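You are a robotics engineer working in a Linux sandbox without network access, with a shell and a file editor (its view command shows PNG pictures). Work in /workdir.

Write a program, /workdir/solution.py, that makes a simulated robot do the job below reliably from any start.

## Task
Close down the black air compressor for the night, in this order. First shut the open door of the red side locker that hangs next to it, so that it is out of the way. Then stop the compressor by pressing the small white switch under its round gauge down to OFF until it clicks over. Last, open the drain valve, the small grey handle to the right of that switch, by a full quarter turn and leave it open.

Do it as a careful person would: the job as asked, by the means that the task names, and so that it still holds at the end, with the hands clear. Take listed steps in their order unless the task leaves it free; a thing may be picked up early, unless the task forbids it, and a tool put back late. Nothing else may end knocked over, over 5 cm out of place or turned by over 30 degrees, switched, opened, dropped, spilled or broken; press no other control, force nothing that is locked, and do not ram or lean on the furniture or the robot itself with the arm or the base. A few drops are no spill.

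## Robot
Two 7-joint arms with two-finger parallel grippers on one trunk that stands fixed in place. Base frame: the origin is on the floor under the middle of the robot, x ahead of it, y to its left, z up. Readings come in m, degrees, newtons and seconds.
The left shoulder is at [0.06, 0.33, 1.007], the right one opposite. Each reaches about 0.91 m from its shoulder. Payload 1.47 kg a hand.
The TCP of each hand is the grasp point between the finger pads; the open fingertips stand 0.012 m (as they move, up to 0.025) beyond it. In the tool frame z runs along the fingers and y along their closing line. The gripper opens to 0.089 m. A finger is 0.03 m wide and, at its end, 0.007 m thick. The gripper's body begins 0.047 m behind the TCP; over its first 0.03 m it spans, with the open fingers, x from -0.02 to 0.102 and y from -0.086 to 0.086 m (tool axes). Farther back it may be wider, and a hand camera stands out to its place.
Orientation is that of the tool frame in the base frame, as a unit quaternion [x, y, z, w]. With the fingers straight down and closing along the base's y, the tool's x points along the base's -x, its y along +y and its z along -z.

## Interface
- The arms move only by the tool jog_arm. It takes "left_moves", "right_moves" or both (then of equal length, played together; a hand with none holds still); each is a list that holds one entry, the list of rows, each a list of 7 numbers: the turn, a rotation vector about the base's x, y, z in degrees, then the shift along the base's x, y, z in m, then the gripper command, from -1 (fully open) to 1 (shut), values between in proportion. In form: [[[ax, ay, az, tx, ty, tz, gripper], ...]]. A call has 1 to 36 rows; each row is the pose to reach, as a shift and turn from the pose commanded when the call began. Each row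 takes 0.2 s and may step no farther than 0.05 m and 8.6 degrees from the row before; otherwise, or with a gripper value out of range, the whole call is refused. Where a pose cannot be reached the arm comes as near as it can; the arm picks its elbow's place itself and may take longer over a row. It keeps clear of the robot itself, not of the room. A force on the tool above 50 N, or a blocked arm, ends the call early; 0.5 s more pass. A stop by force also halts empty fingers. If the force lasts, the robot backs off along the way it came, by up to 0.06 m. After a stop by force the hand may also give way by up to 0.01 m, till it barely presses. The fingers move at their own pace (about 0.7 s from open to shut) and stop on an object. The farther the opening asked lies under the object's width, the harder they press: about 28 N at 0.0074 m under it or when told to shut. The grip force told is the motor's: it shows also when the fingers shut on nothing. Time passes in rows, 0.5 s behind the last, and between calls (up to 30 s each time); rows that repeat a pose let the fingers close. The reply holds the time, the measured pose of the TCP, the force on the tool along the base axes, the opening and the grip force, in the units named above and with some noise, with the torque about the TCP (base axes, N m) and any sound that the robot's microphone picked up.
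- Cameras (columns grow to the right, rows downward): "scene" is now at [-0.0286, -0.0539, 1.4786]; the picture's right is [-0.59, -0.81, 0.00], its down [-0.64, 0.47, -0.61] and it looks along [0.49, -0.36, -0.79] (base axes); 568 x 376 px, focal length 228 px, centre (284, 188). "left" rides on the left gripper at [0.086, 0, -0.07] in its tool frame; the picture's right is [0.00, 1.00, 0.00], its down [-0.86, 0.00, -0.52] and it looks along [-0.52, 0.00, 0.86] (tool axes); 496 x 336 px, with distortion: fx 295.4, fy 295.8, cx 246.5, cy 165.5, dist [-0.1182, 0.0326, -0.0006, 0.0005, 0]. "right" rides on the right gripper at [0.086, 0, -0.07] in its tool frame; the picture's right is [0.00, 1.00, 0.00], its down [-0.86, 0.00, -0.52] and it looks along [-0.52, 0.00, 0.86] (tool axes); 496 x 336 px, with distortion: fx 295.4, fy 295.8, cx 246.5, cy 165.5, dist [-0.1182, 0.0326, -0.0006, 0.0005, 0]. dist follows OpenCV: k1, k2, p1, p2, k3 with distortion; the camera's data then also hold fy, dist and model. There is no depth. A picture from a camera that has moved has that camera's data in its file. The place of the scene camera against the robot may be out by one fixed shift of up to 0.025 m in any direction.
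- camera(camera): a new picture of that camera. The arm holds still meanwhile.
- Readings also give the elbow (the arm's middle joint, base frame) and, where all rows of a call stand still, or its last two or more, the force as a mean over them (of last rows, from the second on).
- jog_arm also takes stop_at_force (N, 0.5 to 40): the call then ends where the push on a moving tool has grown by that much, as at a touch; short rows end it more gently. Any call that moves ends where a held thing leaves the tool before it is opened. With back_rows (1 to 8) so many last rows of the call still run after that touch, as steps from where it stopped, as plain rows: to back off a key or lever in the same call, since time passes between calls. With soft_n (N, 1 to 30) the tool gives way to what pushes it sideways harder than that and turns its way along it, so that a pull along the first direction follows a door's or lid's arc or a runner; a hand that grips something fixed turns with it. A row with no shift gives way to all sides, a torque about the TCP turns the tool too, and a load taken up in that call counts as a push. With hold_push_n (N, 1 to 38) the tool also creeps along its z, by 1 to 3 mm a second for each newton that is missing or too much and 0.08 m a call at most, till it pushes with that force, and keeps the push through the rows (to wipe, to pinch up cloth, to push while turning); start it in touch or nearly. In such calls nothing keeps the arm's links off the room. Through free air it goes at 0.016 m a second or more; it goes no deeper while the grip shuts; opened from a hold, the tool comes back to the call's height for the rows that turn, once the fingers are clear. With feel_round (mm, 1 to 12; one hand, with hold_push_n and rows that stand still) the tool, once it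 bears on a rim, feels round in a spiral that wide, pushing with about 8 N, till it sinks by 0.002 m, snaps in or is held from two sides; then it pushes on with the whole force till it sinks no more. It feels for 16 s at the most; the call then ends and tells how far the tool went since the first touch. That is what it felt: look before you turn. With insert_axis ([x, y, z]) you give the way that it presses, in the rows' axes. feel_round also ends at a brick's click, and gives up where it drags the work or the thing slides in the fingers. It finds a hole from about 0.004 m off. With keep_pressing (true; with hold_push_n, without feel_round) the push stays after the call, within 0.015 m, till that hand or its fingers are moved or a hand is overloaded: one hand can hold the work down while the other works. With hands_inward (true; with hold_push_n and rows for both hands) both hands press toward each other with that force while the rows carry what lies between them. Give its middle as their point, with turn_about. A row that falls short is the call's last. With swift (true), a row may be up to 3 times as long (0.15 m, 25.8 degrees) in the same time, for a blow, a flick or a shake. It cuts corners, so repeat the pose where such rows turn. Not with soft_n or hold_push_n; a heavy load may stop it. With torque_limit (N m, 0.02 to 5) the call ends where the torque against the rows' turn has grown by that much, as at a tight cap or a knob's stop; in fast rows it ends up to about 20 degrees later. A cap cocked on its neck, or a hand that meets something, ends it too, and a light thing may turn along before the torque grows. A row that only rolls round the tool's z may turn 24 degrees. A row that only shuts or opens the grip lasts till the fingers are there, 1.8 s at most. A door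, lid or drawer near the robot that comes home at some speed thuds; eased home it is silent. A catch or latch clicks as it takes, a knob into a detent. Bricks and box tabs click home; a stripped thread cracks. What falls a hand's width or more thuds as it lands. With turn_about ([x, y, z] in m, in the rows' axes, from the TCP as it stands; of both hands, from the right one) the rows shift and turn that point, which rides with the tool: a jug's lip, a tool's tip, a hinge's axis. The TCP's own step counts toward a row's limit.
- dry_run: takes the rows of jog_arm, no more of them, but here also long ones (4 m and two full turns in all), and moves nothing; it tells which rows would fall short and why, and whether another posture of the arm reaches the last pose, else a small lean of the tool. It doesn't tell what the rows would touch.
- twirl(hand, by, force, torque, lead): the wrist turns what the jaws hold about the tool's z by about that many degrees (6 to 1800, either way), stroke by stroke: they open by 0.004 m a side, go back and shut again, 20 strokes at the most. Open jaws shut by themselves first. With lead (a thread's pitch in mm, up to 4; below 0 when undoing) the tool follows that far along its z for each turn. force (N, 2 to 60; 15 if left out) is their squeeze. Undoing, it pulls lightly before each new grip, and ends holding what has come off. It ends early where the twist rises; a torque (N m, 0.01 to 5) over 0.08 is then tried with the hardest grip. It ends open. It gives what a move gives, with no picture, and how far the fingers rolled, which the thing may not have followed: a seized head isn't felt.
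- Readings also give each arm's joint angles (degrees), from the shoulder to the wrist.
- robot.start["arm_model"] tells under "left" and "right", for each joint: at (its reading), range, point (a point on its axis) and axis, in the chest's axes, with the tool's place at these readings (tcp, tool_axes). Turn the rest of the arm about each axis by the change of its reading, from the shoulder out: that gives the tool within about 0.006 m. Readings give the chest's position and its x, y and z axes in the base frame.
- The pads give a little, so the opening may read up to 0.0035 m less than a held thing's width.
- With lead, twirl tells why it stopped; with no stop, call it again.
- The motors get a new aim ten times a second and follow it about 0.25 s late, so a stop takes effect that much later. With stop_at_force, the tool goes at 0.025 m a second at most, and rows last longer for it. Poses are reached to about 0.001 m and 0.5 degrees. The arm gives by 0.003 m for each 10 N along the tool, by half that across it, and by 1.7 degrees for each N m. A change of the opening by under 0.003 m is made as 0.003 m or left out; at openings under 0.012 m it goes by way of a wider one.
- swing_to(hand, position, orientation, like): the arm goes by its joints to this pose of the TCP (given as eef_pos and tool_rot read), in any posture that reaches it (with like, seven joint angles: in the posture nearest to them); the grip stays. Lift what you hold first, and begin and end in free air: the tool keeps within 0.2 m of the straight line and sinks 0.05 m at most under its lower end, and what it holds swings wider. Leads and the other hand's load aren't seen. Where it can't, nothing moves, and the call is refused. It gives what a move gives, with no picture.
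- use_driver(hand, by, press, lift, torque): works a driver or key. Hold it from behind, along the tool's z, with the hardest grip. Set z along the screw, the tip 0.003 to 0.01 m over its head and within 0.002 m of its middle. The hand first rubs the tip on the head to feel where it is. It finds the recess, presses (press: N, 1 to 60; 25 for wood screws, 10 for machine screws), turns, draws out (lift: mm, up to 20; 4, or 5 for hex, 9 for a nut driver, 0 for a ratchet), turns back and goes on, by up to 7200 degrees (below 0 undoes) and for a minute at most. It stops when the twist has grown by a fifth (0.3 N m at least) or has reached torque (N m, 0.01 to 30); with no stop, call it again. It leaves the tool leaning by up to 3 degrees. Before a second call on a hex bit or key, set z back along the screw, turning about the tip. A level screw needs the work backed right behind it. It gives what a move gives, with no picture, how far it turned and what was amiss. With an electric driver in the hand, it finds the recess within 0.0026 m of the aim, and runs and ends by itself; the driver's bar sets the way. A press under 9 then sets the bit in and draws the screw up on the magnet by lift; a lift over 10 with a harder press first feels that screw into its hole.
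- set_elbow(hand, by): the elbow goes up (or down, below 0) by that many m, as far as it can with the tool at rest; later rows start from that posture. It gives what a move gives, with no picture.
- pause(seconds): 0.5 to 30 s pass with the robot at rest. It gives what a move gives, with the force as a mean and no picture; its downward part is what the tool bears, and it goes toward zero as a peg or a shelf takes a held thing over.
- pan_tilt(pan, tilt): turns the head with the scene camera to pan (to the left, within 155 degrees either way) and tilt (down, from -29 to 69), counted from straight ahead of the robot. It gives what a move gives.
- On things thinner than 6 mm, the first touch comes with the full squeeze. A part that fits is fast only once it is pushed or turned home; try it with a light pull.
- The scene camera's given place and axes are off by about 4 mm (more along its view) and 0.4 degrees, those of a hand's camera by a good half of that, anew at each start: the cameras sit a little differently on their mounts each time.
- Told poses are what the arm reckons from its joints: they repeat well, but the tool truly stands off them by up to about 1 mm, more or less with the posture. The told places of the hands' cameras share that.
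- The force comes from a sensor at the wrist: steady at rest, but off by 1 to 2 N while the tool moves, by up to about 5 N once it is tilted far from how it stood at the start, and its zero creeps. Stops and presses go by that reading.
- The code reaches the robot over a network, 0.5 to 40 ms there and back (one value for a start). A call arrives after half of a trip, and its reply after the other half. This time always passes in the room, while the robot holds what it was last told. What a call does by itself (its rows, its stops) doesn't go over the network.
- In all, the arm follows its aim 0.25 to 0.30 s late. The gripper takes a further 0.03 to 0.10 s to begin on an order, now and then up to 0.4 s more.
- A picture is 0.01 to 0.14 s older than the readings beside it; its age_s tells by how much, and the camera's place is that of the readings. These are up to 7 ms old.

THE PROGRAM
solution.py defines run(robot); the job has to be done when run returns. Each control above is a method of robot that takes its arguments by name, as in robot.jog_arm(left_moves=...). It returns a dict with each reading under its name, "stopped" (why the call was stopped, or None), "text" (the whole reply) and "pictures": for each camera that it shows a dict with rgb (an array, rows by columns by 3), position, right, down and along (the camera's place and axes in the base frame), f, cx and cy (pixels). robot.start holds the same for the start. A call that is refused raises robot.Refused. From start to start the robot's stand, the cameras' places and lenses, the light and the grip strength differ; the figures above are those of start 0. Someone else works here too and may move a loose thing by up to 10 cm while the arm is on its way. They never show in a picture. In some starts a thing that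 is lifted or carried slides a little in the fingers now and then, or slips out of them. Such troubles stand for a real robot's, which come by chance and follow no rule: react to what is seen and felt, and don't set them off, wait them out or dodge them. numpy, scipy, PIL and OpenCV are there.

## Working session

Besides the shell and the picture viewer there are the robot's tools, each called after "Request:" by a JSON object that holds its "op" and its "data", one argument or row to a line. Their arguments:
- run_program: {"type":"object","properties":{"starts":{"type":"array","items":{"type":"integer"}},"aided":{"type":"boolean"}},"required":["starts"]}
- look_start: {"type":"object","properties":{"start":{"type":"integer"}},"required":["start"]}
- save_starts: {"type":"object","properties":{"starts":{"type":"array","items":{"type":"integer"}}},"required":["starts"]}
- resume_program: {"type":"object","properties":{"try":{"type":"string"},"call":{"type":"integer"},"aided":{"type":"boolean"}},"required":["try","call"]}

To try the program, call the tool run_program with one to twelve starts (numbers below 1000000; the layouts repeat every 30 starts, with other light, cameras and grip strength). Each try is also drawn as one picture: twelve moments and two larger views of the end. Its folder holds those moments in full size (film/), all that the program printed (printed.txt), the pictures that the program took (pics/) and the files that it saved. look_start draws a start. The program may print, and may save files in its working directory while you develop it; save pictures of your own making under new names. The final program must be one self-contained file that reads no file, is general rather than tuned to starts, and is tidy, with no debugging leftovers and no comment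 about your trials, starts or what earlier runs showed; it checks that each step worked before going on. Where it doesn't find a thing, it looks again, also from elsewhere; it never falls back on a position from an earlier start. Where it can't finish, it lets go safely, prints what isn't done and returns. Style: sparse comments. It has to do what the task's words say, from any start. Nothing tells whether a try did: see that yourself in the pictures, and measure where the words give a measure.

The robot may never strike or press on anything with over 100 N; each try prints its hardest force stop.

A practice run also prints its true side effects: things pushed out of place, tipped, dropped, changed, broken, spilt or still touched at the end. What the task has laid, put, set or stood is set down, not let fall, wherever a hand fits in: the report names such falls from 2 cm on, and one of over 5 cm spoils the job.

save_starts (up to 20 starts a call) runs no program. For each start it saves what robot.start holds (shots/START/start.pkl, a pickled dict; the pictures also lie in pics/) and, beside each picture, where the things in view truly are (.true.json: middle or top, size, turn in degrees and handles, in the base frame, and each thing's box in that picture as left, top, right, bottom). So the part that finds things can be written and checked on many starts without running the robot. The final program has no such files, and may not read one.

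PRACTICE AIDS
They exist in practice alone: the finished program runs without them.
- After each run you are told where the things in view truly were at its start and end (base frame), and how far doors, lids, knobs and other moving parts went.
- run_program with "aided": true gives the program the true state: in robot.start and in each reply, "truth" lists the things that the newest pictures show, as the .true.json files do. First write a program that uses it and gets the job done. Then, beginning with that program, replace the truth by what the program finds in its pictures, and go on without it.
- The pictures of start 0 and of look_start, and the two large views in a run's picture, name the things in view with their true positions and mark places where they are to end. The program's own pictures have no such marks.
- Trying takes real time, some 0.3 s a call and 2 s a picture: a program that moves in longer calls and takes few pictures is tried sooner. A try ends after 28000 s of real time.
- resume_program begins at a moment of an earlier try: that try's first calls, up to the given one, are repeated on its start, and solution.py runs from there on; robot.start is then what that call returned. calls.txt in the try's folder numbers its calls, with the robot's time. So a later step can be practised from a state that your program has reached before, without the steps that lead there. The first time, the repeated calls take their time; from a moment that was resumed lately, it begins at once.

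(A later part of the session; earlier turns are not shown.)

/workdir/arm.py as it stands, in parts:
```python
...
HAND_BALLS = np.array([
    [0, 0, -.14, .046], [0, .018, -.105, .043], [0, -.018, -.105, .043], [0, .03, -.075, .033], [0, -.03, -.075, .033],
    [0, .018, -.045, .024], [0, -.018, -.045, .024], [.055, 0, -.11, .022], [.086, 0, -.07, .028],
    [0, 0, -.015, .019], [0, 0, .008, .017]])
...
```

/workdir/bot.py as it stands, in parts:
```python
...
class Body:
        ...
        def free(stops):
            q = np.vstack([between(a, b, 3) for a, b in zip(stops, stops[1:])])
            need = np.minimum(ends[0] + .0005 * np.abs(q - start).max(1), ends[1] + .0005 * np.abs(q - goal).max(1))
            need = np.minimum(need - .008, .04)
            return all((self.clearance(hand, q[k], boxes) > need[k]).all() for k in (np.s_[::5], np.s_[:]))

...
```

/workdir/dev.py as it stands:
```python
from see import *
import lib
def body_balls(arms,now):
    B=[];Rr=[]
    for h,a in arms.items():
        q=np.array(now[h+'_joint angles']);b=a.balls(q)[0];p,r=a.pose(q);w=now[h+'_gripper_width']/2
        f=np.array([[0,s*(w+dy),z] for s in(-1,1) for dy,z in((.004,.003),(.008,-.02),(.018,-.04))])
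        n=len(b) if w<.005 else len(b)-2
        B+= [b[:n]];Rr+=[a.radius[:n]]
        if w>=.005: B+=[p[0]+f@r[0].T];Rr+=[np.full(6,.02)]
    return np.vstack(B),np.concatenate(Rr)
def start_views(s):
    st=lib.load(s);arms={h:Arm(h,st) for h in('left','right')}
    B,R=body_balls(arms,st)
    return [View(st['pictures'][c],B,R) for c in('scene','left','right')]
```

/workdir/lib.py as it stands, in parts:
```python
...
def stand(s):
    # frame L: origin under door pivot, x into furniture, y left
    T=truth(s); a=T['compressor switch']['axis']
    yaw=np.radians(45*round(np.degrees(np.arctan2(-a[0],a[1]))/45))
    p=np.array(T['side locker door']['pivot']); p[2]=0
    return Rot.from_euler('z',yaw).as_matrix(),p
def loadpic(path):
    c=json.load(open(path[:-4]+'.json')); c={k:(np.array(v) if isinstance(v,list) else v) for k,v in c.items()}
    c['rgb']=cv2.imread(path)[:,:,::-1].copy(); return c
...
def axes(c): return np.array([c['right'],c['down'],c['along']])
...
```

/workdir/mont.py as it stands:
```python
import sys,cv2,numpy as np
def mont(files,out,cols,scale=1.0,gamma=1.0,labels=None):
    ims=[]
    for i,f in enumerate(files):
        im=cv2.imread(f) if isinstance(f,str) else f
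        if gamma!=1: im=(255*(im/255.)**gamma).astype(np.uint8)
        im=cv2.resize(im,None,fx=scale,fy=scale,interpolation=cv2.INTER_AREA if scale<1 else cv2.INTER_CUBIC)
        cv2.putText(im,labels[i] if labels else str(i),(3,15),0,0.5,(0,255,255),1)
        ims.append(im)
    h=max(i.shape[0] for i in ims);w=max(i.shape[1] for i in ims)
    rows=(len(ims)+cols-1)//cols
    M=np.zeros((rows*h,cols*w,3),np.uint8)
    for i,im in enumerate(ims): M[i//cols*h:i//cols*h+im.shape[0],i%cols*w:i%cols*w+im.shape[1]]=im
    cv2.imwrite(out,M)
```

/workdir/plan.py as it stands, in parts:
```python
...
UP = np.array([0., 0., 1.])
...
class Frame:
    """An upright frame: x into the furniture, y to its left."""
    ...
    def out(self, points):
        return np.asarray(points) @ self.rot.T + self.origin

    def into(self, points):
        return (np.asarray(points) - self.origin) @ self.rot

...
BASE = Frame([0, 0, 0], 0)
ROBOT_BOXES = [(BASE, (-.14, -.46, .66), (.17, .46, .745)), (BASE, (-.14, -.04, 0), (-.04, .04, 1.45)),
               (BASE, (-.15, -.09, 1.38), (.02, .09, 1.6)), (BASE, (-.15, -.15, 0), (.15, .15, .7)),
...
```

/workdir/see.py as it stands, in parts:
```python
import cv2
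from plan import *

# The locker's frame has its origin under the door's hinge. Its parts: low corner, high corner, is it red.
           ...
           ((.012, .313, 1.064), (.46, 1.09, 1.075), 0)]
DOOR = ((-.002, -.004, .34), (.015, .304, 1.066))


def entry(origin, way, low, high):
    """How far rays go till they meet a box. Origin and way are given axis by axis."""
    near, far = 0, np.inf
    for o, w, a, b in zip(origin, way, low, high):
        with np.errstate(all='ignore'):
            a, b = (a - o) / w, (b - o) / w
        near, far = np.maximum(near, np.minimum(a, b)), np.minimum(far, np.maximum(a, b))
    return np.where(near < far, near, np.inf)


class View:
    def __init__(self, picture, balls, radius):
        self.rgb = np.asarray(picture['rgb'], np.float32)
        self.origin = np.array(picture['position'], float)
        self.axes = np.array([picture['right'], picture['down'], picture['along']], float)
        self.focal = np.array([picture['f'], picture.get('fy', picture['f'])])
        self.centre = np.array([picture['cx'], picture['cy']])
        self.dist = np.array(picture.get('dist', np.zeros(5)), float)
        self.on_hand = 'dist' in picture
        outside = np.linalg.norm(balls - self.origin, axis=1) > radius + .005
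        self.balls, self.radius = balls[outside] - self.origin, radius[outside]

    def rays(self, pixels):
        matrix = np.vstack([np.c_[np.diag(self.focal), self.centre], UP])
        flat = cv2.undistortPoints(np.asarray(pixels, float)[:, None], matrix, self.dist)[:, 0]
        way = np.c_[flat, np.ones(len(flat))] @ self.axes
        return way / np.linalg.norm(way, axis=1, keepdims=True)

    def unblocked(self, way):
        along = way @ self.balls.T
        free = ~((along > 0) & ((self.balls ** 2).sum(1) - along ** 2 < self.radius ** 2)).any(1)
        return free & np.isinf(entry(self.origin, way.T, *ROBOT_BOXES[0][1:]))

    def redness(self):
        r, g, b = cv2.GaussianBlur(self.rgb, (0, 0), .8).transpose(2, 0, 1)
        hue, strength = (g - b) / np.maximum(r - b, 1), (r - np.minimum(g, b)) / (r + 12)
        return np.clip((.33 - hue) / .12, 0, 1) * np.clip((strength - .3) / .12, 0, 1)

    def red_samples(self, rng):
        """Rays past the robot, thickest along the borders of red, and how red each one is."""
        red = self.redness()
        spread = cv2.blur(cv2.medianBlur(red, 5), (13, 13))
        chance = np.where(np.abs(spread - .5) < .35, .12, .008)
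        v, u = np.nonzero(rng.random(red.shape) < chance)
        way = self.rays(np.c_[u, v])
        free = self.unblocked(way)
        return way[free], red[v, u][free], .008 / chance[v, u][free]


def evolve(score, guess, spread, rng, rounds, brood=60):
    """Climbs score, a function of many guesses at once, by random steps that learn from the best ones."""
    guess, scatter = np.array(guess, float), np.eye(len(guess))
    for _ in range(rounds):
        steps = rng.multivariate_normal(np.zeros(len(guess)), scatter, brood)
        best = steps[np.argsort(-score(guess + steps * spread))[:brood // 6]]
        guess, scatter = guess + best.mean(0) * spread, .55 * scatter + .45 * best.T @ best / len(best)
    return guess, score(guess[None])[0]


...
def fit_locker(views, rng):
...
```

View /tmp/m0.png

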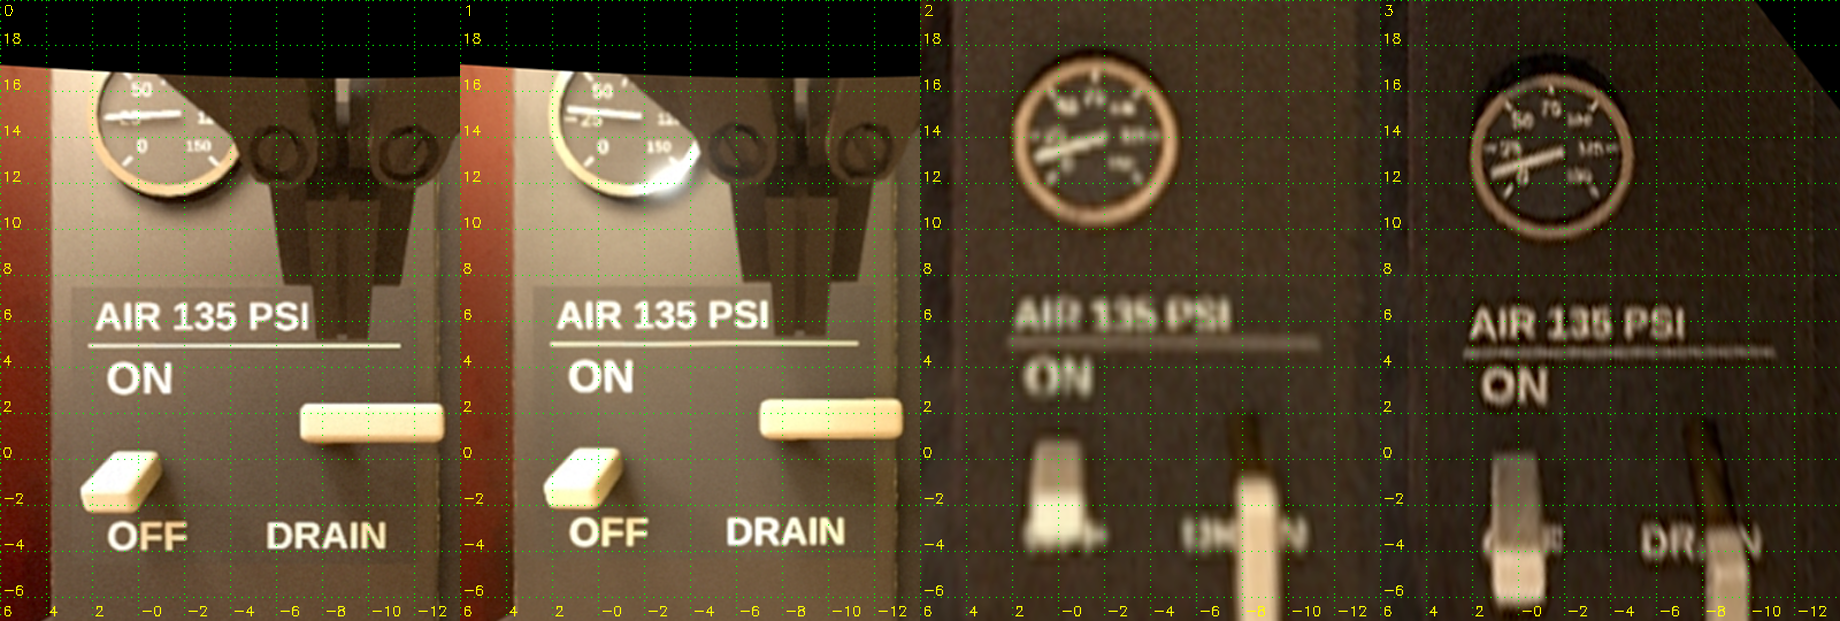

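```bash
cd /workdir && python3 - <<'EOF'
s=open('see.py').read()
s=s.replace('''DOOR = ((-.002, -.004, .34), (.015, .304, 1.066))
''','''DOOR = ((-.002, -.004, .34), (.015, .304, 1.066))

# The panel's frame has its origin at the switch's pivot.
SWITCH_HEIGHT = .645
GAUGE, VALVE = np.array([-.01, -.015, .145]), np.array([0, -.08, .015])
TOGGLE = ((-.034, -.008, -.006), (0, .008, .006))
LEVER = ((-.034, -.006, -.044), (-.024, .006, .008))
RING = np.array([(0, np.cos(a), np.sin(a)) for a in np.arange(16) * np.pi / 8])
LIGHT_MARKS = np.vstack([GAUGE + .0335 * RING, np.linspace((0, .015, .062), (0, -.07, .062), 8),
                         np.linspace((0, .018, .05), (0, -.108, .05), 8), [(0, .009, .035), (0, -.009, .035)],
                         [(-.01, 0, 0), (-.02, 0, 0), VALVE + (-.03, 0, 0), VALVE + (-.03, 0, -.012)]])
DARK_MARKS = np.vstack([GAUGE + .046 * RING, np.linspace((0, .015, .085), (0, -.11, .085), 8),
                        np.linspace((0, -.035, .035), (0, -.11, .035), 6), [(0, -.09, .064), (0, -.105, .064)],
                        np.linspace((0, -.038, .02), (0, -.038, -.05), 6)])
''')
s=s.replace('''    def unblocked(self, way):''','''    def pixels(self, points):
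        """Where points show in the picture, and whether they do."""
        local = (points - self.origin) @ self.axes.T
        flat = local[..., :2] / np.maximum(local[..., 2:], .001)
        square = (flat ** 2).sum(-1, keepdims=True)
        pixels = flat * (1 + self.dist[0] * square + self.dist[1] * square ** 2) * self.focal + self.centre
        return pixels, ((pixels >= 0) & (pixels <= np.array(self.grey.shape[::-1]) - 1)).all(-1)

    def unblocked(self, way):''')
s=s.replace('''        self.origin = np.array(picture''','''        self.grey = self.rgb.mean(2)
        self.origin = np.array(picture''')
s+='''

def spot_panel(view, locker, rng):
    """Searches right of the locker for the gauge and its label. Gives the switch's pivot and the likeness."""
    marks = np.vstack([LIGHT_MARKS, DARK_MARKS]) @ locker.rot.T
    light = np.arange(len(marks)) < len(LIGHT_MARKS)
    shade = np.log(cv2.GaussianBlur(view.grey, (0, 0), 1) + 5)
    shade -= cv2.GaussianBlur(shade, (0, 0), 15)

    def likeness(guess):
        pixels, seen = view.pixels(locker.out(guess)[:, None] + marks)
        value = map_coordinates(shade, pixels.T[::-1], order=1).T
        count = seen.sum(1, keepdims=True) + 1e-6
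        a, b = ((v - (v * seen).sum(1, keepdims=True) / count) * seen for v in (value, light))
        match = (a * b).sum(1) / np.sqrt(((a * a).sum(1) + .5) * ((b * b).sum(1) + .1))
        return match * np.sqrt(seen.mean(1))

    grid = np.mgrid[-.12:.12:.004, -.6:-.03:.005].reshape(2, -1).T
    grid = np.c_[grid, np.full(len(grid), SWITCH_HEIGHT)]
    place, match = evolve(likeness, grid[likeness(grid).argmax()], [.004, .004, .002], rng, 8)
    return Frame(locker.out(place), locker.yaw), match
'''
s=s.replace("import cv2\n","import cv2\nfrom scipy.ndimage import map_coordinates\n")
open('see.py','w').write(s)
EOF
cat > t12.py <<'EOF'
from dev import *
import time,sys
for s in range(int(sys.argv[1]),int(sys.argv[2])):
    V=start_views(s);rng=np.random.default_rng(0);g,q=fit_locker(V,rng);L=Frame([*g[:2],0],g[2])
    R,o=lib.stand(s);yaw=np.degrees(np.arctan2(R[1,0],R[0,0]));out=[];t=time.time()
    for v in V:
        P,m=spot_panel(v,L,rng);out.append(f"{m:.2f} {str((((P.origin-o)@R-[-.012,-.203,.645])*1000).round()):20s}")
    print(f'{s:2d} {round(yaw):3d}',*out,round(time.time()-t,1),flush=True)
EOF
export OMP_NUM_THREADS=1; (python3 t12.py 0 20 > /tmp/a.txt &  python3 t12.py 20 40 > /tmp/b.txt; wait); cat /tmp/a.txt /tmp/b.txt
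```

```text
 0 -45 0.33 [-109.  122.   -3.]  0.06 [-96. 180.  -1.]     0.85 [ 1.  2. -0.]        0.2
 1   0 0.80 [ 2. -7. -8.]        0.70 [ 12.  -8. -10.]     0.88 [10. -0. -6.]        0.2
 2   0 0.87 [ 0. -7. -4.]        0.76 [ 19. -15. -12.]     0.82 [ 7.  0. -3.]        0.2
 3  45 0.82 [-5.  5. -5.]        0.38 [ -73. -269.   -4.]  0.68 [-1.  6.  2.]        0.2
 4   0 0.89 [-19.  20.  -5.]     0.54 [-13.  13.  14.]     0.87 [ 6.  7. -3.]        0.2
 5   0 0.86 [-18.  14.  -6.]     0.68 [-1. -4.  1.]        0.75 [ 4.  2. -4.]        0.2
 6  45 0.87 [13.  6. -6.]        0.39 [ -71. -247.    4.]  0.75 [-5.  1.  2.]        0.2
 7   0 0.74 [  1.  22. -12.]     0.70 [ 15. -20. -16.]     0.89 [ 5.  7. -4.]        0.2
 8   0 0.51 [-12.  25.  -2.]     0.67 [-2. -5. -3.]        0.89 [ 5. -2. -3.]        0.2
 9 -45 0.41 [ 126. -345.   -1.]  0.09 [-90. 170.   1.]     0.76 [-4. -2.  2.]        0.2
10   0 0.69 [-4. 26. -6.]        0.67 [-9. -3.  4.]        0.83 [ 8. -2. -2.]        0.2
11   0 0.37 [ 5. 14. -6.]        0.76 [ 19. -14. -15.]     0.90 [ 2.  2. -2.]        0.3
12 -45 0.70 [-21.  -7.  -7.]     0.12 [-19. 146.  -1.]     0.79 [ 2. -2. -1.]        0.2
13   0 0.87 [ 11.   7. -10.]     0.67 [  3. -15.  -8.]     0.71 [11. -3. -9.]        0.2
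14   0 0.82 [-16.  -7.  -7.]     0.71 [  8. -13.  -4.]     0.80 [ 2. -3. -2.]        0.2
15  45 0.86 [ 2.  4. -3.]        0.34 [ -79. -259.    2.]  0.71 [ 2.  0. -2.]        0.2
16   0 0.87 [ 5. -2. -5.]        0.64 [-1. -4. -2.]        0.69 [ 15.   4. -12.]     0.2
17   0 0.86 [ 6. -8. -8.]        0.40 [-10.  14.   8.]     0.87 [ 2. -3. -1.]        0.3
18 -45 0.35 [-3. 43.  4.]        0.18 [-28. 122.  -1.]     0.57 [ 3. -4. -4.]        0.2
19   0 0.87 [-19.  -9.  -5.]     0.47 [-53.  82.  -4.]     0.80 [ 13.  -1. -12.]     0.2
20   0 0.62 [  8.  21. -12.]     0.70 [ 14. -14. -11.]     0.92 [ 0.  5. -5.]        0.2
21   0 0.89 [-16.  -1.  -6.]     0.45 [-63.  93.  -6.]     0.82 [ 7.  1. -5.]        0.2
22   0 0.84 [-1. -1. -7.]        0.45 [-66. 115.  -0.]     0.90 [ 7.  1. -1.]        0.2
23   0 0.50 [ 6. -9. -3.]        0.70 [ 15. -20. -14.]     0.89 [ 3.  0. -3.]        0.2
24   0 0.88 [ 8. 16. -7.]        0.71 [ 7. -4. -9.]        0.90 [ 2. -4. -3.]        0.2
25   0 0.87 [15.  7. -8.]        0.62 [  2. -10.  -7.]     0.81 [-0.  1. -2.]        0.2
26   0 0.86 [-18.  -0.  -7.]     0.71 [ 6. -7. -7.]        0.71 [ 15.   7. -14.]     0.2
27   0 0.87 [ 0.  3. -4.]        0.75 [ 10.  -5. -12.]     0.84 [-2. -3. -0.]        0.3
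28   0 0.84 [  8. -12.  -8.]     0.57 [ 3. -8. -1.]        0.85 [10. -1. -6.]        0.2
29   0 0.85 [-16.  -6.  -3.]     0.75 [ 19. -17. -15.]     0.67 [ 4.  3. -4.]        0.2
30 -45 0.32 [-48. -16.  -0.]     0.00 [-107. -396.    2.]  0.66 [ 2. -1. -2.]        0.2
31   0 0.86 [ 7. -9. -5.]        0.72 [ 15. -15. -13.]     0.88 [ 6. -2. -4.]        0.2
32   0 0.89 [ 9.  3. -7.]        0.46 [-68.  81.  -0.]     0.69 [ 12.   1. -10.]     0.3
33  45 0.83 [-13.   1.  -8.]     0.38 [ -18. -163.    4.]  0.69 [ 0. -0.  1.]        0.2
34   0 0.87 [-20.  10.  -5.]     0.67 [ 13. -16.  -6.]     0.85 [ 14.   1. -11.]     0.2
35   0 0.85 [  7. -10.  -9.]     0.49 [-65. 120.   4.]     0.84 [ 15.  -1. -10.]     0.2
36  45 0.86 [-18.  15.  -1.]     0.38 [-101.  -77.    2.]  0.71 [-4.  2.  2.]        0.2
37   0 0.86 [-10. -14.  -8.]     0.69 [ 13. -15. -14.]     0.63 [ 4.  4. -5.]        0.2
38   0 0.39 [-24. -81.   2.]     0.72 [ 4. -9. -7.]        0.89 [ 1. -5. -3.]        0.2
39 -45 0.34 [-21.  -1.   1.]     0.05 [-91. 178.  -6.]     0.75 [ 7. -2. -4.]        0.2
```

```bash
cd /workdir && cat >> see.py <<'EOF'


def shows_controls(guess, origin, way):
    """Which rays meet the switch and which the valve, for each guess of their place and their two angles."""
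    shown = []
    for axis, pivot, box, angle in (('y', 0, TOGGLE, guess[:, 3]), ('x', VALVE, LEVER, -guess[:, 4])):
        back = Rotation.from_euler(axis, -angle[:, None], degrees=True)
        start = back.apply(origin - pivot - guess[:, :3]).T[..., None]
        shown.append(np.isfinite(entry(start, (back.as_matrix() @ way.T).transpose(1, 0, 2), *box)))
    return shown


def fit_controls(views, panel, rng):
    """Gives the panel's frame, the angles of the switch and the valve, and how much of the fainter of them shows."""
    samples = []
    for view in views:
        pixels = np.mgrid[:view.grey.shape[1], :view.grey.shape[0]].reshape(2, -1).T
        origin, way = panel.into(view.origin), view.rays(pixels) @ panel.rot
        near = np.isfinite(entry(origin, way.T, (-.035, -.135, -.04), (-.015, .02, .035)))
        near &= view.unblocked(way @ panel.rot.T) & (rng.random(len(way)) < .15)
        grey = view.grey[pixels[near, 1], pixels[near, 0]]
        if len(grey) > 200:
            dark, light = np.percentile(grey, [35, 96])
            samples.append((origin, way[near], np.clip(((grey - dark) / (light - dark + 1) - .4) * 4, -1, 1)))

    def cover(guess):
        return sum(np.logical_or(*shows_controls(guess, origin, way)) @ bright for origin, way, bright in samples)

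    seeds = np.array([(0, 0, 0, switch, valve) for switch in (-25, 25) for valve in range(0, 91, 15)], float)
    guess, _ = evolve(cover, seeds[cover(seeds).argmax()], [.003, .002, .002, 6, 5], rng, 22)
    shown = np.hstack([np.vstack(shows_controls(guess[None], origin, way)) for origin, way, _ in samples])
    bright = np.hstack([s[2] for s in samples]) > 0
    return Frame(panel.out(guess[:3]), panel.yaw), guess[3], guess[4], (shown @ (1. * bright) / (shown.sum(1) + 5)).min()
EOF
cat >> dev.py <<'EOF'
def hand_view(path):
    c=lib.loadpic(path)
    A=np.array([c['right'],c['down'],c['along']]);M=np.array([[0,1,0],[-.857,0,-.515],[-.515,0,.857]])
    R=A.T@M;p=c['position']-R@[.086,0,-.07]
    return View(c,p+HAND_BALLS[:,:3]@R.T,HAND_BALLS[:,3]) if 'dist' in c else View(c,np.zeros((0,3)),np.zeros(0))
EOF
cat > t13.py <<'EOF'
from dev import *
import time,sys
for s,r,h,sets in ((0,'007_start0','right',[(16,19),(16,21),(16,),(44,46),(82,84),(84,)]),(1,'007_start1','right',[(14,17),(14,19),(14,),(42,44),(80,82)]),(3,'007_start3','left',[(20,23),(48,50),(86,88)])):
    R,o=lib.stand(s);yaw=np.degrees(np.arctan2(R[1,0],R[0,0]));L=Frame(o,yaw+.5);rng=np.random.default_rng(0)
    for st in sets:
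        V=[hand_view(f'runs/{r}/pics/{i:03d}_{h}.png') for i in st];t=time.time()
        C=[spot_panel(v,L,rng) for v in V];e=lambda P:(((P.origin-o)@R-[-.012,-.203,.645])*1000).round(1)
        P,m=max(C,key=lambda c:c[1])
        F,a,b,q=fit_controls(V,P,rng)
        print(s,st,[(e(P).tolist(),round(float(m),2)) for P,m in C],'fine',e(F),round(a,1),round(b,1),round(q,2),round(time.time()-t,1))
EOF
python3 t13.py
```

```text
0 (16, 19) [([3.8, 2.4, -0.4], 0.59), ([1.8, 6.3, -0.8], 0.64)] fine [ 2.5  0.5 -0.5] 23.4 -0.6 0.7 0.6
0 (16, 21) [([4.9, 2.0, -0.0], 0.59), ([43.5, -21.8, 0.8], 0.63)] fine [2.9 0.3 0.2] 22.3 2.1 0.77 0.5
0 (16,) [([2.1, 3.2, -1.1], 0.56)] fine [ 2.3  0.7 -0.5] 25.5 1.1 0.67 0.2
0 (44, 46) [([5.8, 1.8, 0.5], 0.63), ([4.7, 4.8, 0.1], 0.65)] fine [ 2.5  0.5 -1.1] -21.6 -0.3 0.92 0.5
0 (82, 84) [([2.7, 6.0, -0.7], 0.58), ([7.3, 1.3, 1.2], 0.57)] fine [ 3.  -0.2  0.1] -26.7 80.0 0.88 0.5
0 (84,) [([7.4, 1.3, 1.2], 0.57)] fine [ 0.1  2.2 -0.6] -24.8 81.9 0.87 0.2
1 (14, 17) [([-3.6, 0.6, -0.7], 0.46), ([-0.6, 2.2, 0.3], 0.57)] fine [-0.8 -0.8 -0.1] 25.5 -0.0 0.52 0.5
1 (14, 19) [([8.8, 1.5, 1.8], 0.49), ([7.6, -7.5, 0.8], 0.52)] fine [ 0.5 -1.3  0.2] 23.7 -0.4 0.71 0.5
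1 (14,) [([-7.7, -1.6, -1.5], 0.47)] fine [ 0.3 -1.4 -0. ] 23.8 -0.6 0.53 0.3
1 (42, 44) [([-7.7, -1.0, -1.6], 0.49), ([-1.7, 2.2, -0.5], 0.59)] fine [ 0.8 -1.2 -0.3] -21.8 -1.2 0.86 0.6
1 (80, 82) [([-2.3, 2.2, -0.5], 0.58), ([122.6, -1.3, -3.6], 0.43)] fine [-2.1 -0.6  0.4] -22.0 90.1 0.84 0.5
3 (20, 23) [([12.4, 2.2, 2.9], 0.51), ([-0.3, 1.1, 0.9], 0.59)] fine [1.3 0.4 2. ] 23.8 0.2 0.8 0.6
3 (48, 50) [([-5.0, -0.7, 0.3], 0.5), ([0.5, 1.3, 0.9], 0.62)] fine [0.7 0.2 0.9] -20.3 -0.9 0.9 0.6
3 (86, 88) [([-0.7, 1.7, 0.6], 0.59), ([-7.6, 0.6, -0.5], 0.48)] fine [0.8 0.2 1.5] -21.9 89.8 0.88 0.6
```

```bash
cd /workdir && python3 - <<'EOF'
s=open('see.py').read()
a=s.index('class View');b=s.index('def evolve')
s=s[:a]+'''class View:
    """A picture with its rays, and the part of it that the robot itself doesn't hide."""

    def __init__(self, picture, balls, radius):
        self.rgb = np.asarray(picture['rgb'], np.float32)
        self.grey = self.rgb.mean(2)
        self.origin = np.array(picture['position'], float)
        self.axes = np.array([picture['right'], picture['down'], picture['along']], float)
        self.focal = np.array([picture['f'], picture.get('fy', picture['f'])])
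        self.centre = np.array([picture['cx'], picture['cy']])
        self.dist = np.array(picture.get('dist', np.zeros(5)), float)
        self.on_hand = np.linalg.norm(balls - self.origin, axis=1).min() < .02
        pixels = np.indices(self.grey.shape, float)[::-1].reshape(2, -1).T
        flat = cv2.undistortPoints(pixels[:, None], np.vstack([np.c_[np.diag(self.focal), self.centre], UP]), self.dist)
        way = np.c_[flat[:, 0], np.ones(len(flat))] @ self.axes
        self.way = (way / np.linalg.norm(way, axis=1, keepdims=True)).reshape(self.rgb.shape)
        self.free = np.isinf(entry(self.origin, self.way.transpose(2, 0, 1), *PLATE))
        for ball, size in zip(balls - self.origin, radius):
            if ball @ ball > (size + .005) ** 2:
                self.free &= self.way @ ball < np.sqrt(ball @ ball - size ** 2)

    def sample(self, image, points):
        """The image's values where the points show, and whether they do."""
        local = (points - self.origin) @ self.axes.T
        flat = local[..., :2] / np.maximum(local[..., 2:], .001)
        square = (flat ** 2).sum(-1, keepdims=True)
        at = (flat * (1 + self.dist[0] * square + self.dist[1] * square ** 2) * self.focal + self.centre).T[::-1]
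        return map_coordinates(image, at, order=1).T, map_coordinates(self.free, at, order=0).T

    def contrast(self, place, blur):
        """How much lighter than the ground small things near place are."""
        scale = self.focal[0] / np.linalg.norm(place - self.origin)
        shade = np.log(cv2.GaussianBlur(self.grey, (0, 0), max(.5, blur * scale)) + 5)
        return cv2.morphologyEx(shade, cv2.MORPH_TOPHAT, np.ones((int(.018 * scale) * 2 + 1,) * 2))

    def red_samples(self, rng):
        """Rays, thickest along the borders of red, how red each is and how much area it stands for."""
        r, g, b = cv2.GaussianBlur(self.rgb, (0, 0), .8).transpose(2, 0, 1)
        hue, strength = (g - b) / np.maximum(r - b, 1), (r - np.minimum(g, b)) / (r + 12)
        red = np.clip((.33 - hue) / .12, 0, 1) * np.clip((strength - .3) / .12, 0, 1)
        chance = np.where(np.abs(cv2.blur(cv2.medianBlur(red, 5), (13, 13)) - .5) < .35, .12, .008)
        taken = self.free & (rng.random(red.shape) < chance)
        return self.way[taken], red[taken], .008 / chance[taken]


'''+s[b:]
s=s.replace('''    shade = np.log(cv2.GaussianBlur(view.grey, (0, 0), 1) + 5)
    shade -= cv2.GaussianBlur(shade, (0, 0), 15)
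''','''    contrast = view.contrast(locker.out([0, -.25, SWITCH_HEIGHT]), .002)
''').replace('''        pixels, seen = view.pixels(locker.out(guess)[:, None] + marks)
        value = map_coordinates(shade, pixels.T[::-1], order=1).T
''','''        value, seen = view.sample(contrast, locker.out(guess)[:, None] + marks)
''').replace("np.sqrt(seen.mean(1))","seen.mean(1) ** .3").replace("-.12:.12:.004, -.6:-.03:.005","-.12:.12:.003, -.6:-.03:.003")
a=s.index('        pixels = np.mgrid[:view');b=s.index('    def cover')
s=s[:a]+'''        origin, way = panel.into(view.origin), view.way @ panel.rot
        near = np.isfinite(entry(origin, way.transpose(2, 0, 1), (-.035, -.135, -.04), (-.015, .02, .035)))
        near &= view.free & (rng.random(near.shape) < .2)
        contrast = view.contrast(panel.origin, 0)[near]
        level = np.percentile(np.r_[contrast, .5], 96)
        samples.append((origin, way[near], np.clip((contrast / level - .45) * 5, -1, 1)))
        DBG.append((view,near,level))

'''+s[b:]+'DBG=[]\n'
open('see.py','w').write(s)
s=open('plan.py').read()
s=s.replace("ROBOT_BOXES = [(BASE, (-.14, -.46, .66), (.17, .46, .745)),","PLATE = ((-.14, -.46, .66), (.17, .46, .745))\nROBOT_BOXES = [(BASE, *PLATE),")
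open('plan.py','w').write(s)
EOF
cat >> t13.py <<'EOF'
        if len(st)==2 and st[1] not in(21,19) or st==(16,19):
            for v,near,level in DBG[-2:]:
                c=np.clip((v.contrast(P.origin,0)/level-.45)*2.5+.5,0,1)*255;im=np.dstack([c]*3);im[~v.free]=(60,0,0)
                way=v.way.reshape(-1,3)@F.rot;sh=np.logical_or(*shows_controls(np.array([[0,0,0,a,b]]),F.into(v.origin),way))[0].reshape(c.shape)
                e_=sh^cv2.erode(sh.astype('u1'),np.ones((3,3))).astype(bool);im[e_]=(0,0,255);IM.append(im[:240].astype('u1'))
from mont import mont
mont(IM,'/tmp/m0.png',4,.95)
EOF
sed -i 's/^import time,sys/import time,sys;IM=[]/' t13.py; python3 t13.py;export OMP_NUM_THREADS=1; (python3 t12.py 0 20 > /tmp/a.txt &  python3 t12.py 20 40 > /tmp/b.txt; wait); cat /tmp/a.txt /tmp/b.txt
```

```text
0 (16, 19) [([10.0, 0.2, 1.2], 0.75), ([12.8, 4.5, 1.7], 0.73)] fine [ 2.2  0.4 -0.6] 24.0 -0.6 0.91 0.8
0 (16, 21) [([10.4, -0.2, 1.2], 0.74), ([0.6, 2.4, -0.3], 0.75)] fine [0.1 1.9 0.2] 23.4 -1.2 0.95 0.7
0 (16,) [([9.4, 0.6, 0.9], 0.74)] fine [-0.4  2.3 -0.5] 24.8 -0.9 0.91 0.3
0 (44, 46) [([12.5, -1.7, 2.1], 0.74), ([13.2, 3.7, 1.9], 0.73)] fine [ 3.4  0.1 -1.9] -20.4 -0.6 0.96 0.8
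0 (82, 84) [([12.5, 4.0, 1.7], 0.68), ([10.9, -0.4, 2.0], 0.7)] fine [ 3.7 -0.7 -0.8] -22.6 81.1 0.91 0.7
0 (84,) [([11.3, -0.5, 2.0], 0.7)] fine [-2.1  3.6 -1. ] -20.9 81.3 0.91 0.3
1 (14, 17) [([8.2, 1.7, 2.1], 0.71), ([-5.4, -2.5, -0.6], 0.54)] fine [-0.7 -0.7  0.5] 22.9 0.3 0.4 0.7
1 (14, 19) [([11.1, 1.5, 2.9], 0.72), ([13.6, 4.5, 0.5], 0.68)] fine [-1.7 -0.2  0.5] 22.9 0.7 0.64 0.8
1 (14,) [([9.7, 1.6, 2.6], 0.72)] fine [-4.4  0.8  0.1] 23.1 -0.3 0.53 0.3
1 (42, 44) [([12.6, 1.1, 3.6], 0.71), ([-0.3, 3.2, 0.3], 0.56)] fine [ 0.3 -0.7 -1. ] -20.6 0.4 0.87 0.7
1 (80, 82) [([-0.9, 3.4, 0.4], 0.54), ([10.0, 2.0, 2.5], 0.68)] fine [-1.9 -0.8 -0.2] -21.3 90.9 0.87 0.7
3 (20, 23) [([13.5, 2.6, 4.4], 0.71), ([-3.5, -1.6, 0.5], 0.6)] fine [0.7 0.3 1.8] 23.3 0.3 0.78 0.7
3 (48, 50) [([9.8, 4.4, 4.1], 0.71), ([-5.5, -2.4, -0.3], 0.6)] fine [0.9 0.1 0.8] -20.2 0.9 0.9 0.7
3 (86, 88) [([-6.1, -2.1, -0.4], 0.57), ([-4.7, -0.1, 0.1], 0.66)] fine [ 1.3 -0.5  0.7] -20.7 92.9 0.92 0.9
 0 -45 0.32 [104. 166.  -0.]     0.06 [-93. 181.  -1.]     0.84 [ 4.  2. -4.]        0.5
 1   0 0.76 [ -7. -10.   0.]     0.65 [-5.  0.  3.]        0.87 [12. -1. -9.]        0.5
 2   0 0.83 [-1. -7. -2.]        0.64 [11. -6. -4.]        0.83 [ 7.  0. -3.]        0.6
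 3  45 0.76 [-4.  4. -5.]        0.09 [ 64. 170.   2.]     0.71 [-1.  6.  2.]        0.5
 4   0 0.85 [-19.  20.  -6.]     0.60 [-11.  11.  12.]     0.84 [ 8.  7. -6.]        0.5
 5   0 0.84 [-21.  14.  -5.]     0.63 [-10.   2.   7.]     0.75 [-6.  2.  4.]        0.6
 6  45 0.83 [12.  6. -5.]        0.07 [ 83. 149.   5.]     0.74 [-5.  1.  3.]        0.5
 7   0 0.69 [-8. 15. -0.]        0.64 [-5. -9.  4.]        0.88 [ 7.  7. -5.]        0.6
 8   0 0.60 [-13.  24.   3.]     0.64 [-3. -9. -5.]        0.88 [ 5. -2. -4.]        0.6
 9 -45 0.44 [-21.  16.   3.]     0.13 [-89. 169.  -1.]     0.85 [-3. -2. -2.]        0.5
10   0 0.71 [-8. 20.  1.]        0.64 [-9. -4.  2.]        0.83 [10. -1. -4.]        0.5
11   0 0.55 [-1. 13. -1.]        0.62 [-4.  8.  1.]        0.89 [ 5.  1. -5.]        0.5
12 -45 0.55 [-33.  -9.   1.]     0.25 [-86. 150.  -8.]     0.84 [ 2. -3. -3.]        0.5
13   0 0.82 [ 2.  9. -3.]        0.63 [ -2. -15.  -7.]     0.72 [10. -1. -9.]        0.5
14   0 0.76 [-22.  -8.  -2.]     0.65 [ -1. -11.   4.]     0.82 [ 4. -3. -4.]        0.6
15  45 0.80 [ 8.  1. -9.]        0.07 [ 64. 164.  -4.]     0.72 [ 1. -0. -1.]        0.5
16   0 0.80 [-0. -1. -1.]        0.63 [-1. -3. -2.]        0.72 [2. 0. 2.]           0.5
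17   0 0.79 [-1. -7. -3.]        0.32 [-24.  22.   1.]     0.85 [ 1. -3. -1.]        0.6
18 -45 0.26 [-28. 101.  -3.]     0.29 [-93. 150.   7.]     0.66 [ 2. -9. -0.]        0.5
19   0 0.82 [-20.  -9.  -5.]     0.55 [-7.  4.  6.]        0.77 [10. -3. -9.]        0.6
20   0 0.66 [-3. 16.  2.]        0.61 [1. 1. 0.]           0.90 [ 0.  5. -5.]        0.6
21   0 0.88 [-18.  -1.  -4.]     0.52 [-4. -2. -3.]        0.81 [ 5.  0. -5.]        0.5
22   0 0.81 [-4. -1. -3.]        0.43 [-66. 115.  -1.]     0.89 [ 8.  1. -2.]        0.5
23   0 0.52 [  2. -10.   2.]     0.63 [ 13. -17. -11.]     0.88 [ 6.  0. -6.]        0.5
24   0 0.83 [ 6. 16. -5.]        0.59 [-7. 11.  2.]        0.89 [ 1. -4. -2.]        0.7
25   0 0.81 [ 8.  9. -1.]        0.64 [-17.  10.  11.]     0.79 [-0.  0. -2.]        0.6
26   0 0.82 [-22.   1.  -3.]     0.65 [-2. -8. -0.]        0.70 [ 2.  4. -1.]        0.5
27   0 0.83 [ 1.  2. -5.]        0.64 [-1.  7. -2.]        0.83 [-1. -3. -1.]        0.5
28   0 0.77 [ 10. -16.  -9.]     0.62 [-2. -3.  5.]        0.80 [12. -0. -8.]        0.6
29   0 0.81 [-16.  -6.  -4.]     0.54 [ 6. -9. -5.]        0.73 [ 2.  1. -1.]        0.5
30 -45 0.35 [-79.   3.   0.]     0.00 [-107. -396.    2.]  0.80 [ 3. -3. -4.]        0.6
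31   0 0.76 [ 1. -9.  0.]        0.65 [ 15. -15. -14.]     0.87 [ 7. -2. -6.]        0.5
32   0 0.85 [ 4.  4. -2.]        0.46 [-69.  82.   1.]     0.72 [ 1. -0.  2.]        0.6
33  45 0.78 [-15.   2.  -6.]     0.10 [ 69. 142.   2.]     0.74 [ 0. -0.  1.]        0.5
34   0 0.84 [-22.  11.  -3.]     0.66 [ 19. -22. -12.]     0.83 [ 14.   1. -10.]     0.6
35   0 0.81 [-3. -8. -1.]        0.46 [ 15. -10. -10.]     0.83 [ 20.   1. -14.]     0.6
36  45 0.80 [-14.  13.  -5.]     0.07 [ 90. 113.   4.]     0.75 [-6.  2.  4.]        0.6
37   0 0.80 [-15. -14.  -3.]     0.62 [-2. -8. -4.]        0.72 [-3.  1.  3.]        0.6
38   0 0.59 [-22.   8.   1.]     0.64 [-1. -2. -3.]        0.88 [ 2. -5. -4.]        0.5
39 -45 0.33 [-81.  88.  -1.]     0.06 [-93. 181.  -1.]     0.83 [ 7. -4. -5.]        0.5
```

View /tmp/m0.png

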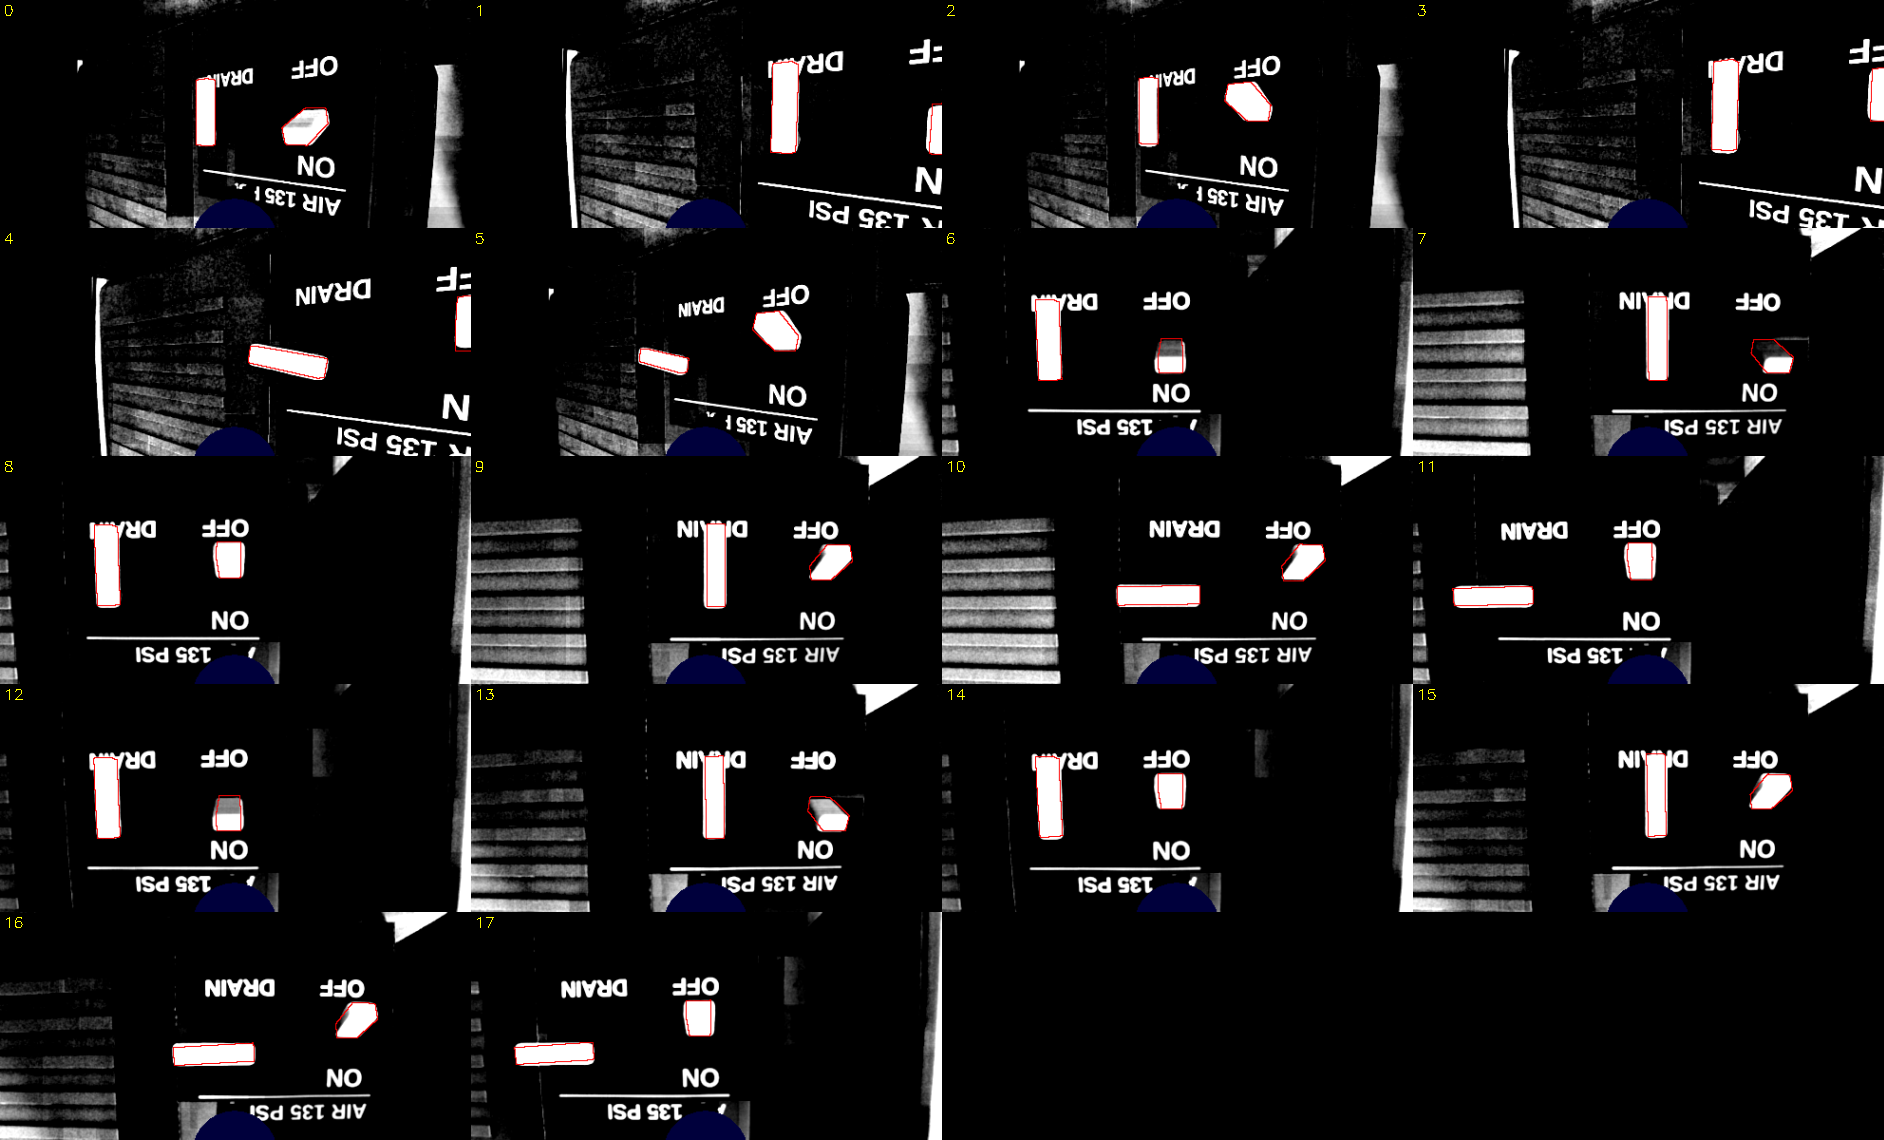

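```bash
cd /workdir && python3 - <<'EOF'
s=open('see.py').read()
a=s.index('        origin, way = panel.into(view.origin), view.way');b=s.index('    def cover')
s=s[:a]+'''        origin, way = panel.into(view.origin), view.way[::2, ::2] @ panel.rot
        near = np.isfinite(entry(origin, way.transpose(2, 0, 1), (-.035, -.14, -.045), (-.015, .025, .04)))
        near &= view.free[::2, ::2]
        contrast = view.contrast(panel.origin, 0)
        level = np.percentile(np.r_[contrast[::2, ::2][near], .5], 96)
        bright = cv2.GaussianBlur(np.clip((contrast / level - .35) * 4, -1, 1), (0, 0), 2.5)
        samples.append((origin, way[near], bright[::2, ::2][near]))
        DBG.append((view,near,level))

'''+s[b:]
s=s.replace("LEVER = ((-.034, -.006, -.044), (-.024, .006, .008))","LEVER = ((-.034, -.0065, -.044), (-.024, .0065, .008))")
s=s.replace("[.003, .002, .002, 6, 5], rng, 22)","[.006, .003, .003, 6, 5], rng, 30)")
open('see.py','w').write(s)
EOF
python3 t13.py
```

```text
0 (16, 19) [([10.0, 0.2, 1.2], 0.75), ([12.8, 4.5, 1.7], 0.73)] fine [ 3.4 -0.4 -0.7] 25.6 -0.7 0.91 1.2
0 (16, 21) [([9.9, 0.3, 1.2], 0.74), ([-0.5, 3.0, -0.3], 0.75)] fine [ 1.5  1.4 -0.1] 23.9 -0.0 0.95 1.1
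0 (16,) [([11.4, -0.8, 1.5], 0.74)] fine [-1.3  3.1 -0.3] 23.8 -2.9 0.92 0.5
0 (44, 46) [([12.0, -1.2, 2.0], 0.74), ([12.7, 3.5, 1.8], 0.73)] fine [ 3.4 -0.5 -1.7] -21.5 -0.7 0.96 1.2
0 (82, 84) [([12.4, 4.0, 1.6], 0.68), ([9.6, 0.6, 1.4], 0.7)] fine [ 4.  -0.6 -0.7] -25.1 79.9 0.92 1.3
0 (84,) [([11.0, -0.3, 1.9], 0.7)] fine [-2.6  3.9 -0.7] -22.1 79.4 0.94 0.5
1 (14, 17) [([8.2, 1.7, 2.1], 0.71), ([-5.4, -2.5, -0.6], 0.54)] fine [-1.8 -0.2 -0.4] 25.5 0.1 0.64 1.3
1 (14, 19) [([-0.7, 0.3, 0.1], 0.68), ([13.6, 4.6, 0.2], 0.68)] fine [-1.7 -0.2  1. ] 23.1 0.8 0.89 1.5
1 (14,) [([9.4, 1.7, 2.4], 0.72)] fine [-3.  -0.1 -0.1] 24.7 -1.3 0.84 0.6
1 (42, 44) [([11.2, 1.0, 3.2], 0.7), ([-4.3, -2.2, -0.8], 0.57)] fine [-0.  -0.3 -1.1] -21.2 1.1 0.89 1.4
1 (80, 82) [([-1.2, 3.2, 0.3], 0.54), ([3.2, 2.2, 0.9], 0.66)] fine [-1.9 -0.6  0.3] -22.6 90.1 0.89 1.3
3 (20, 23) [([13.5, 2.6, 4.4], 0.71), ([-3.5, -1.6, 0.5], 0.6)] fine [0.9 0.5 1.9] 24.3 0.3 0.85 1.2
3 (48, 50) [([-4.8, 0.7, 0.6], 0.66), ([-5.2, -2.4, -0.1], 0.6)] fine [ 1.2 -0.4  0.9] -21.5 -0.2 0.95 1.4
3 (86, 88) [([-3.7, -1.2, 0.0], 0.57), ([-6.5, 0.3, -0.1], 0.66)] fine [ 0.4 -0.5  1.6] -24.2 89.8 0.93 1.5
```

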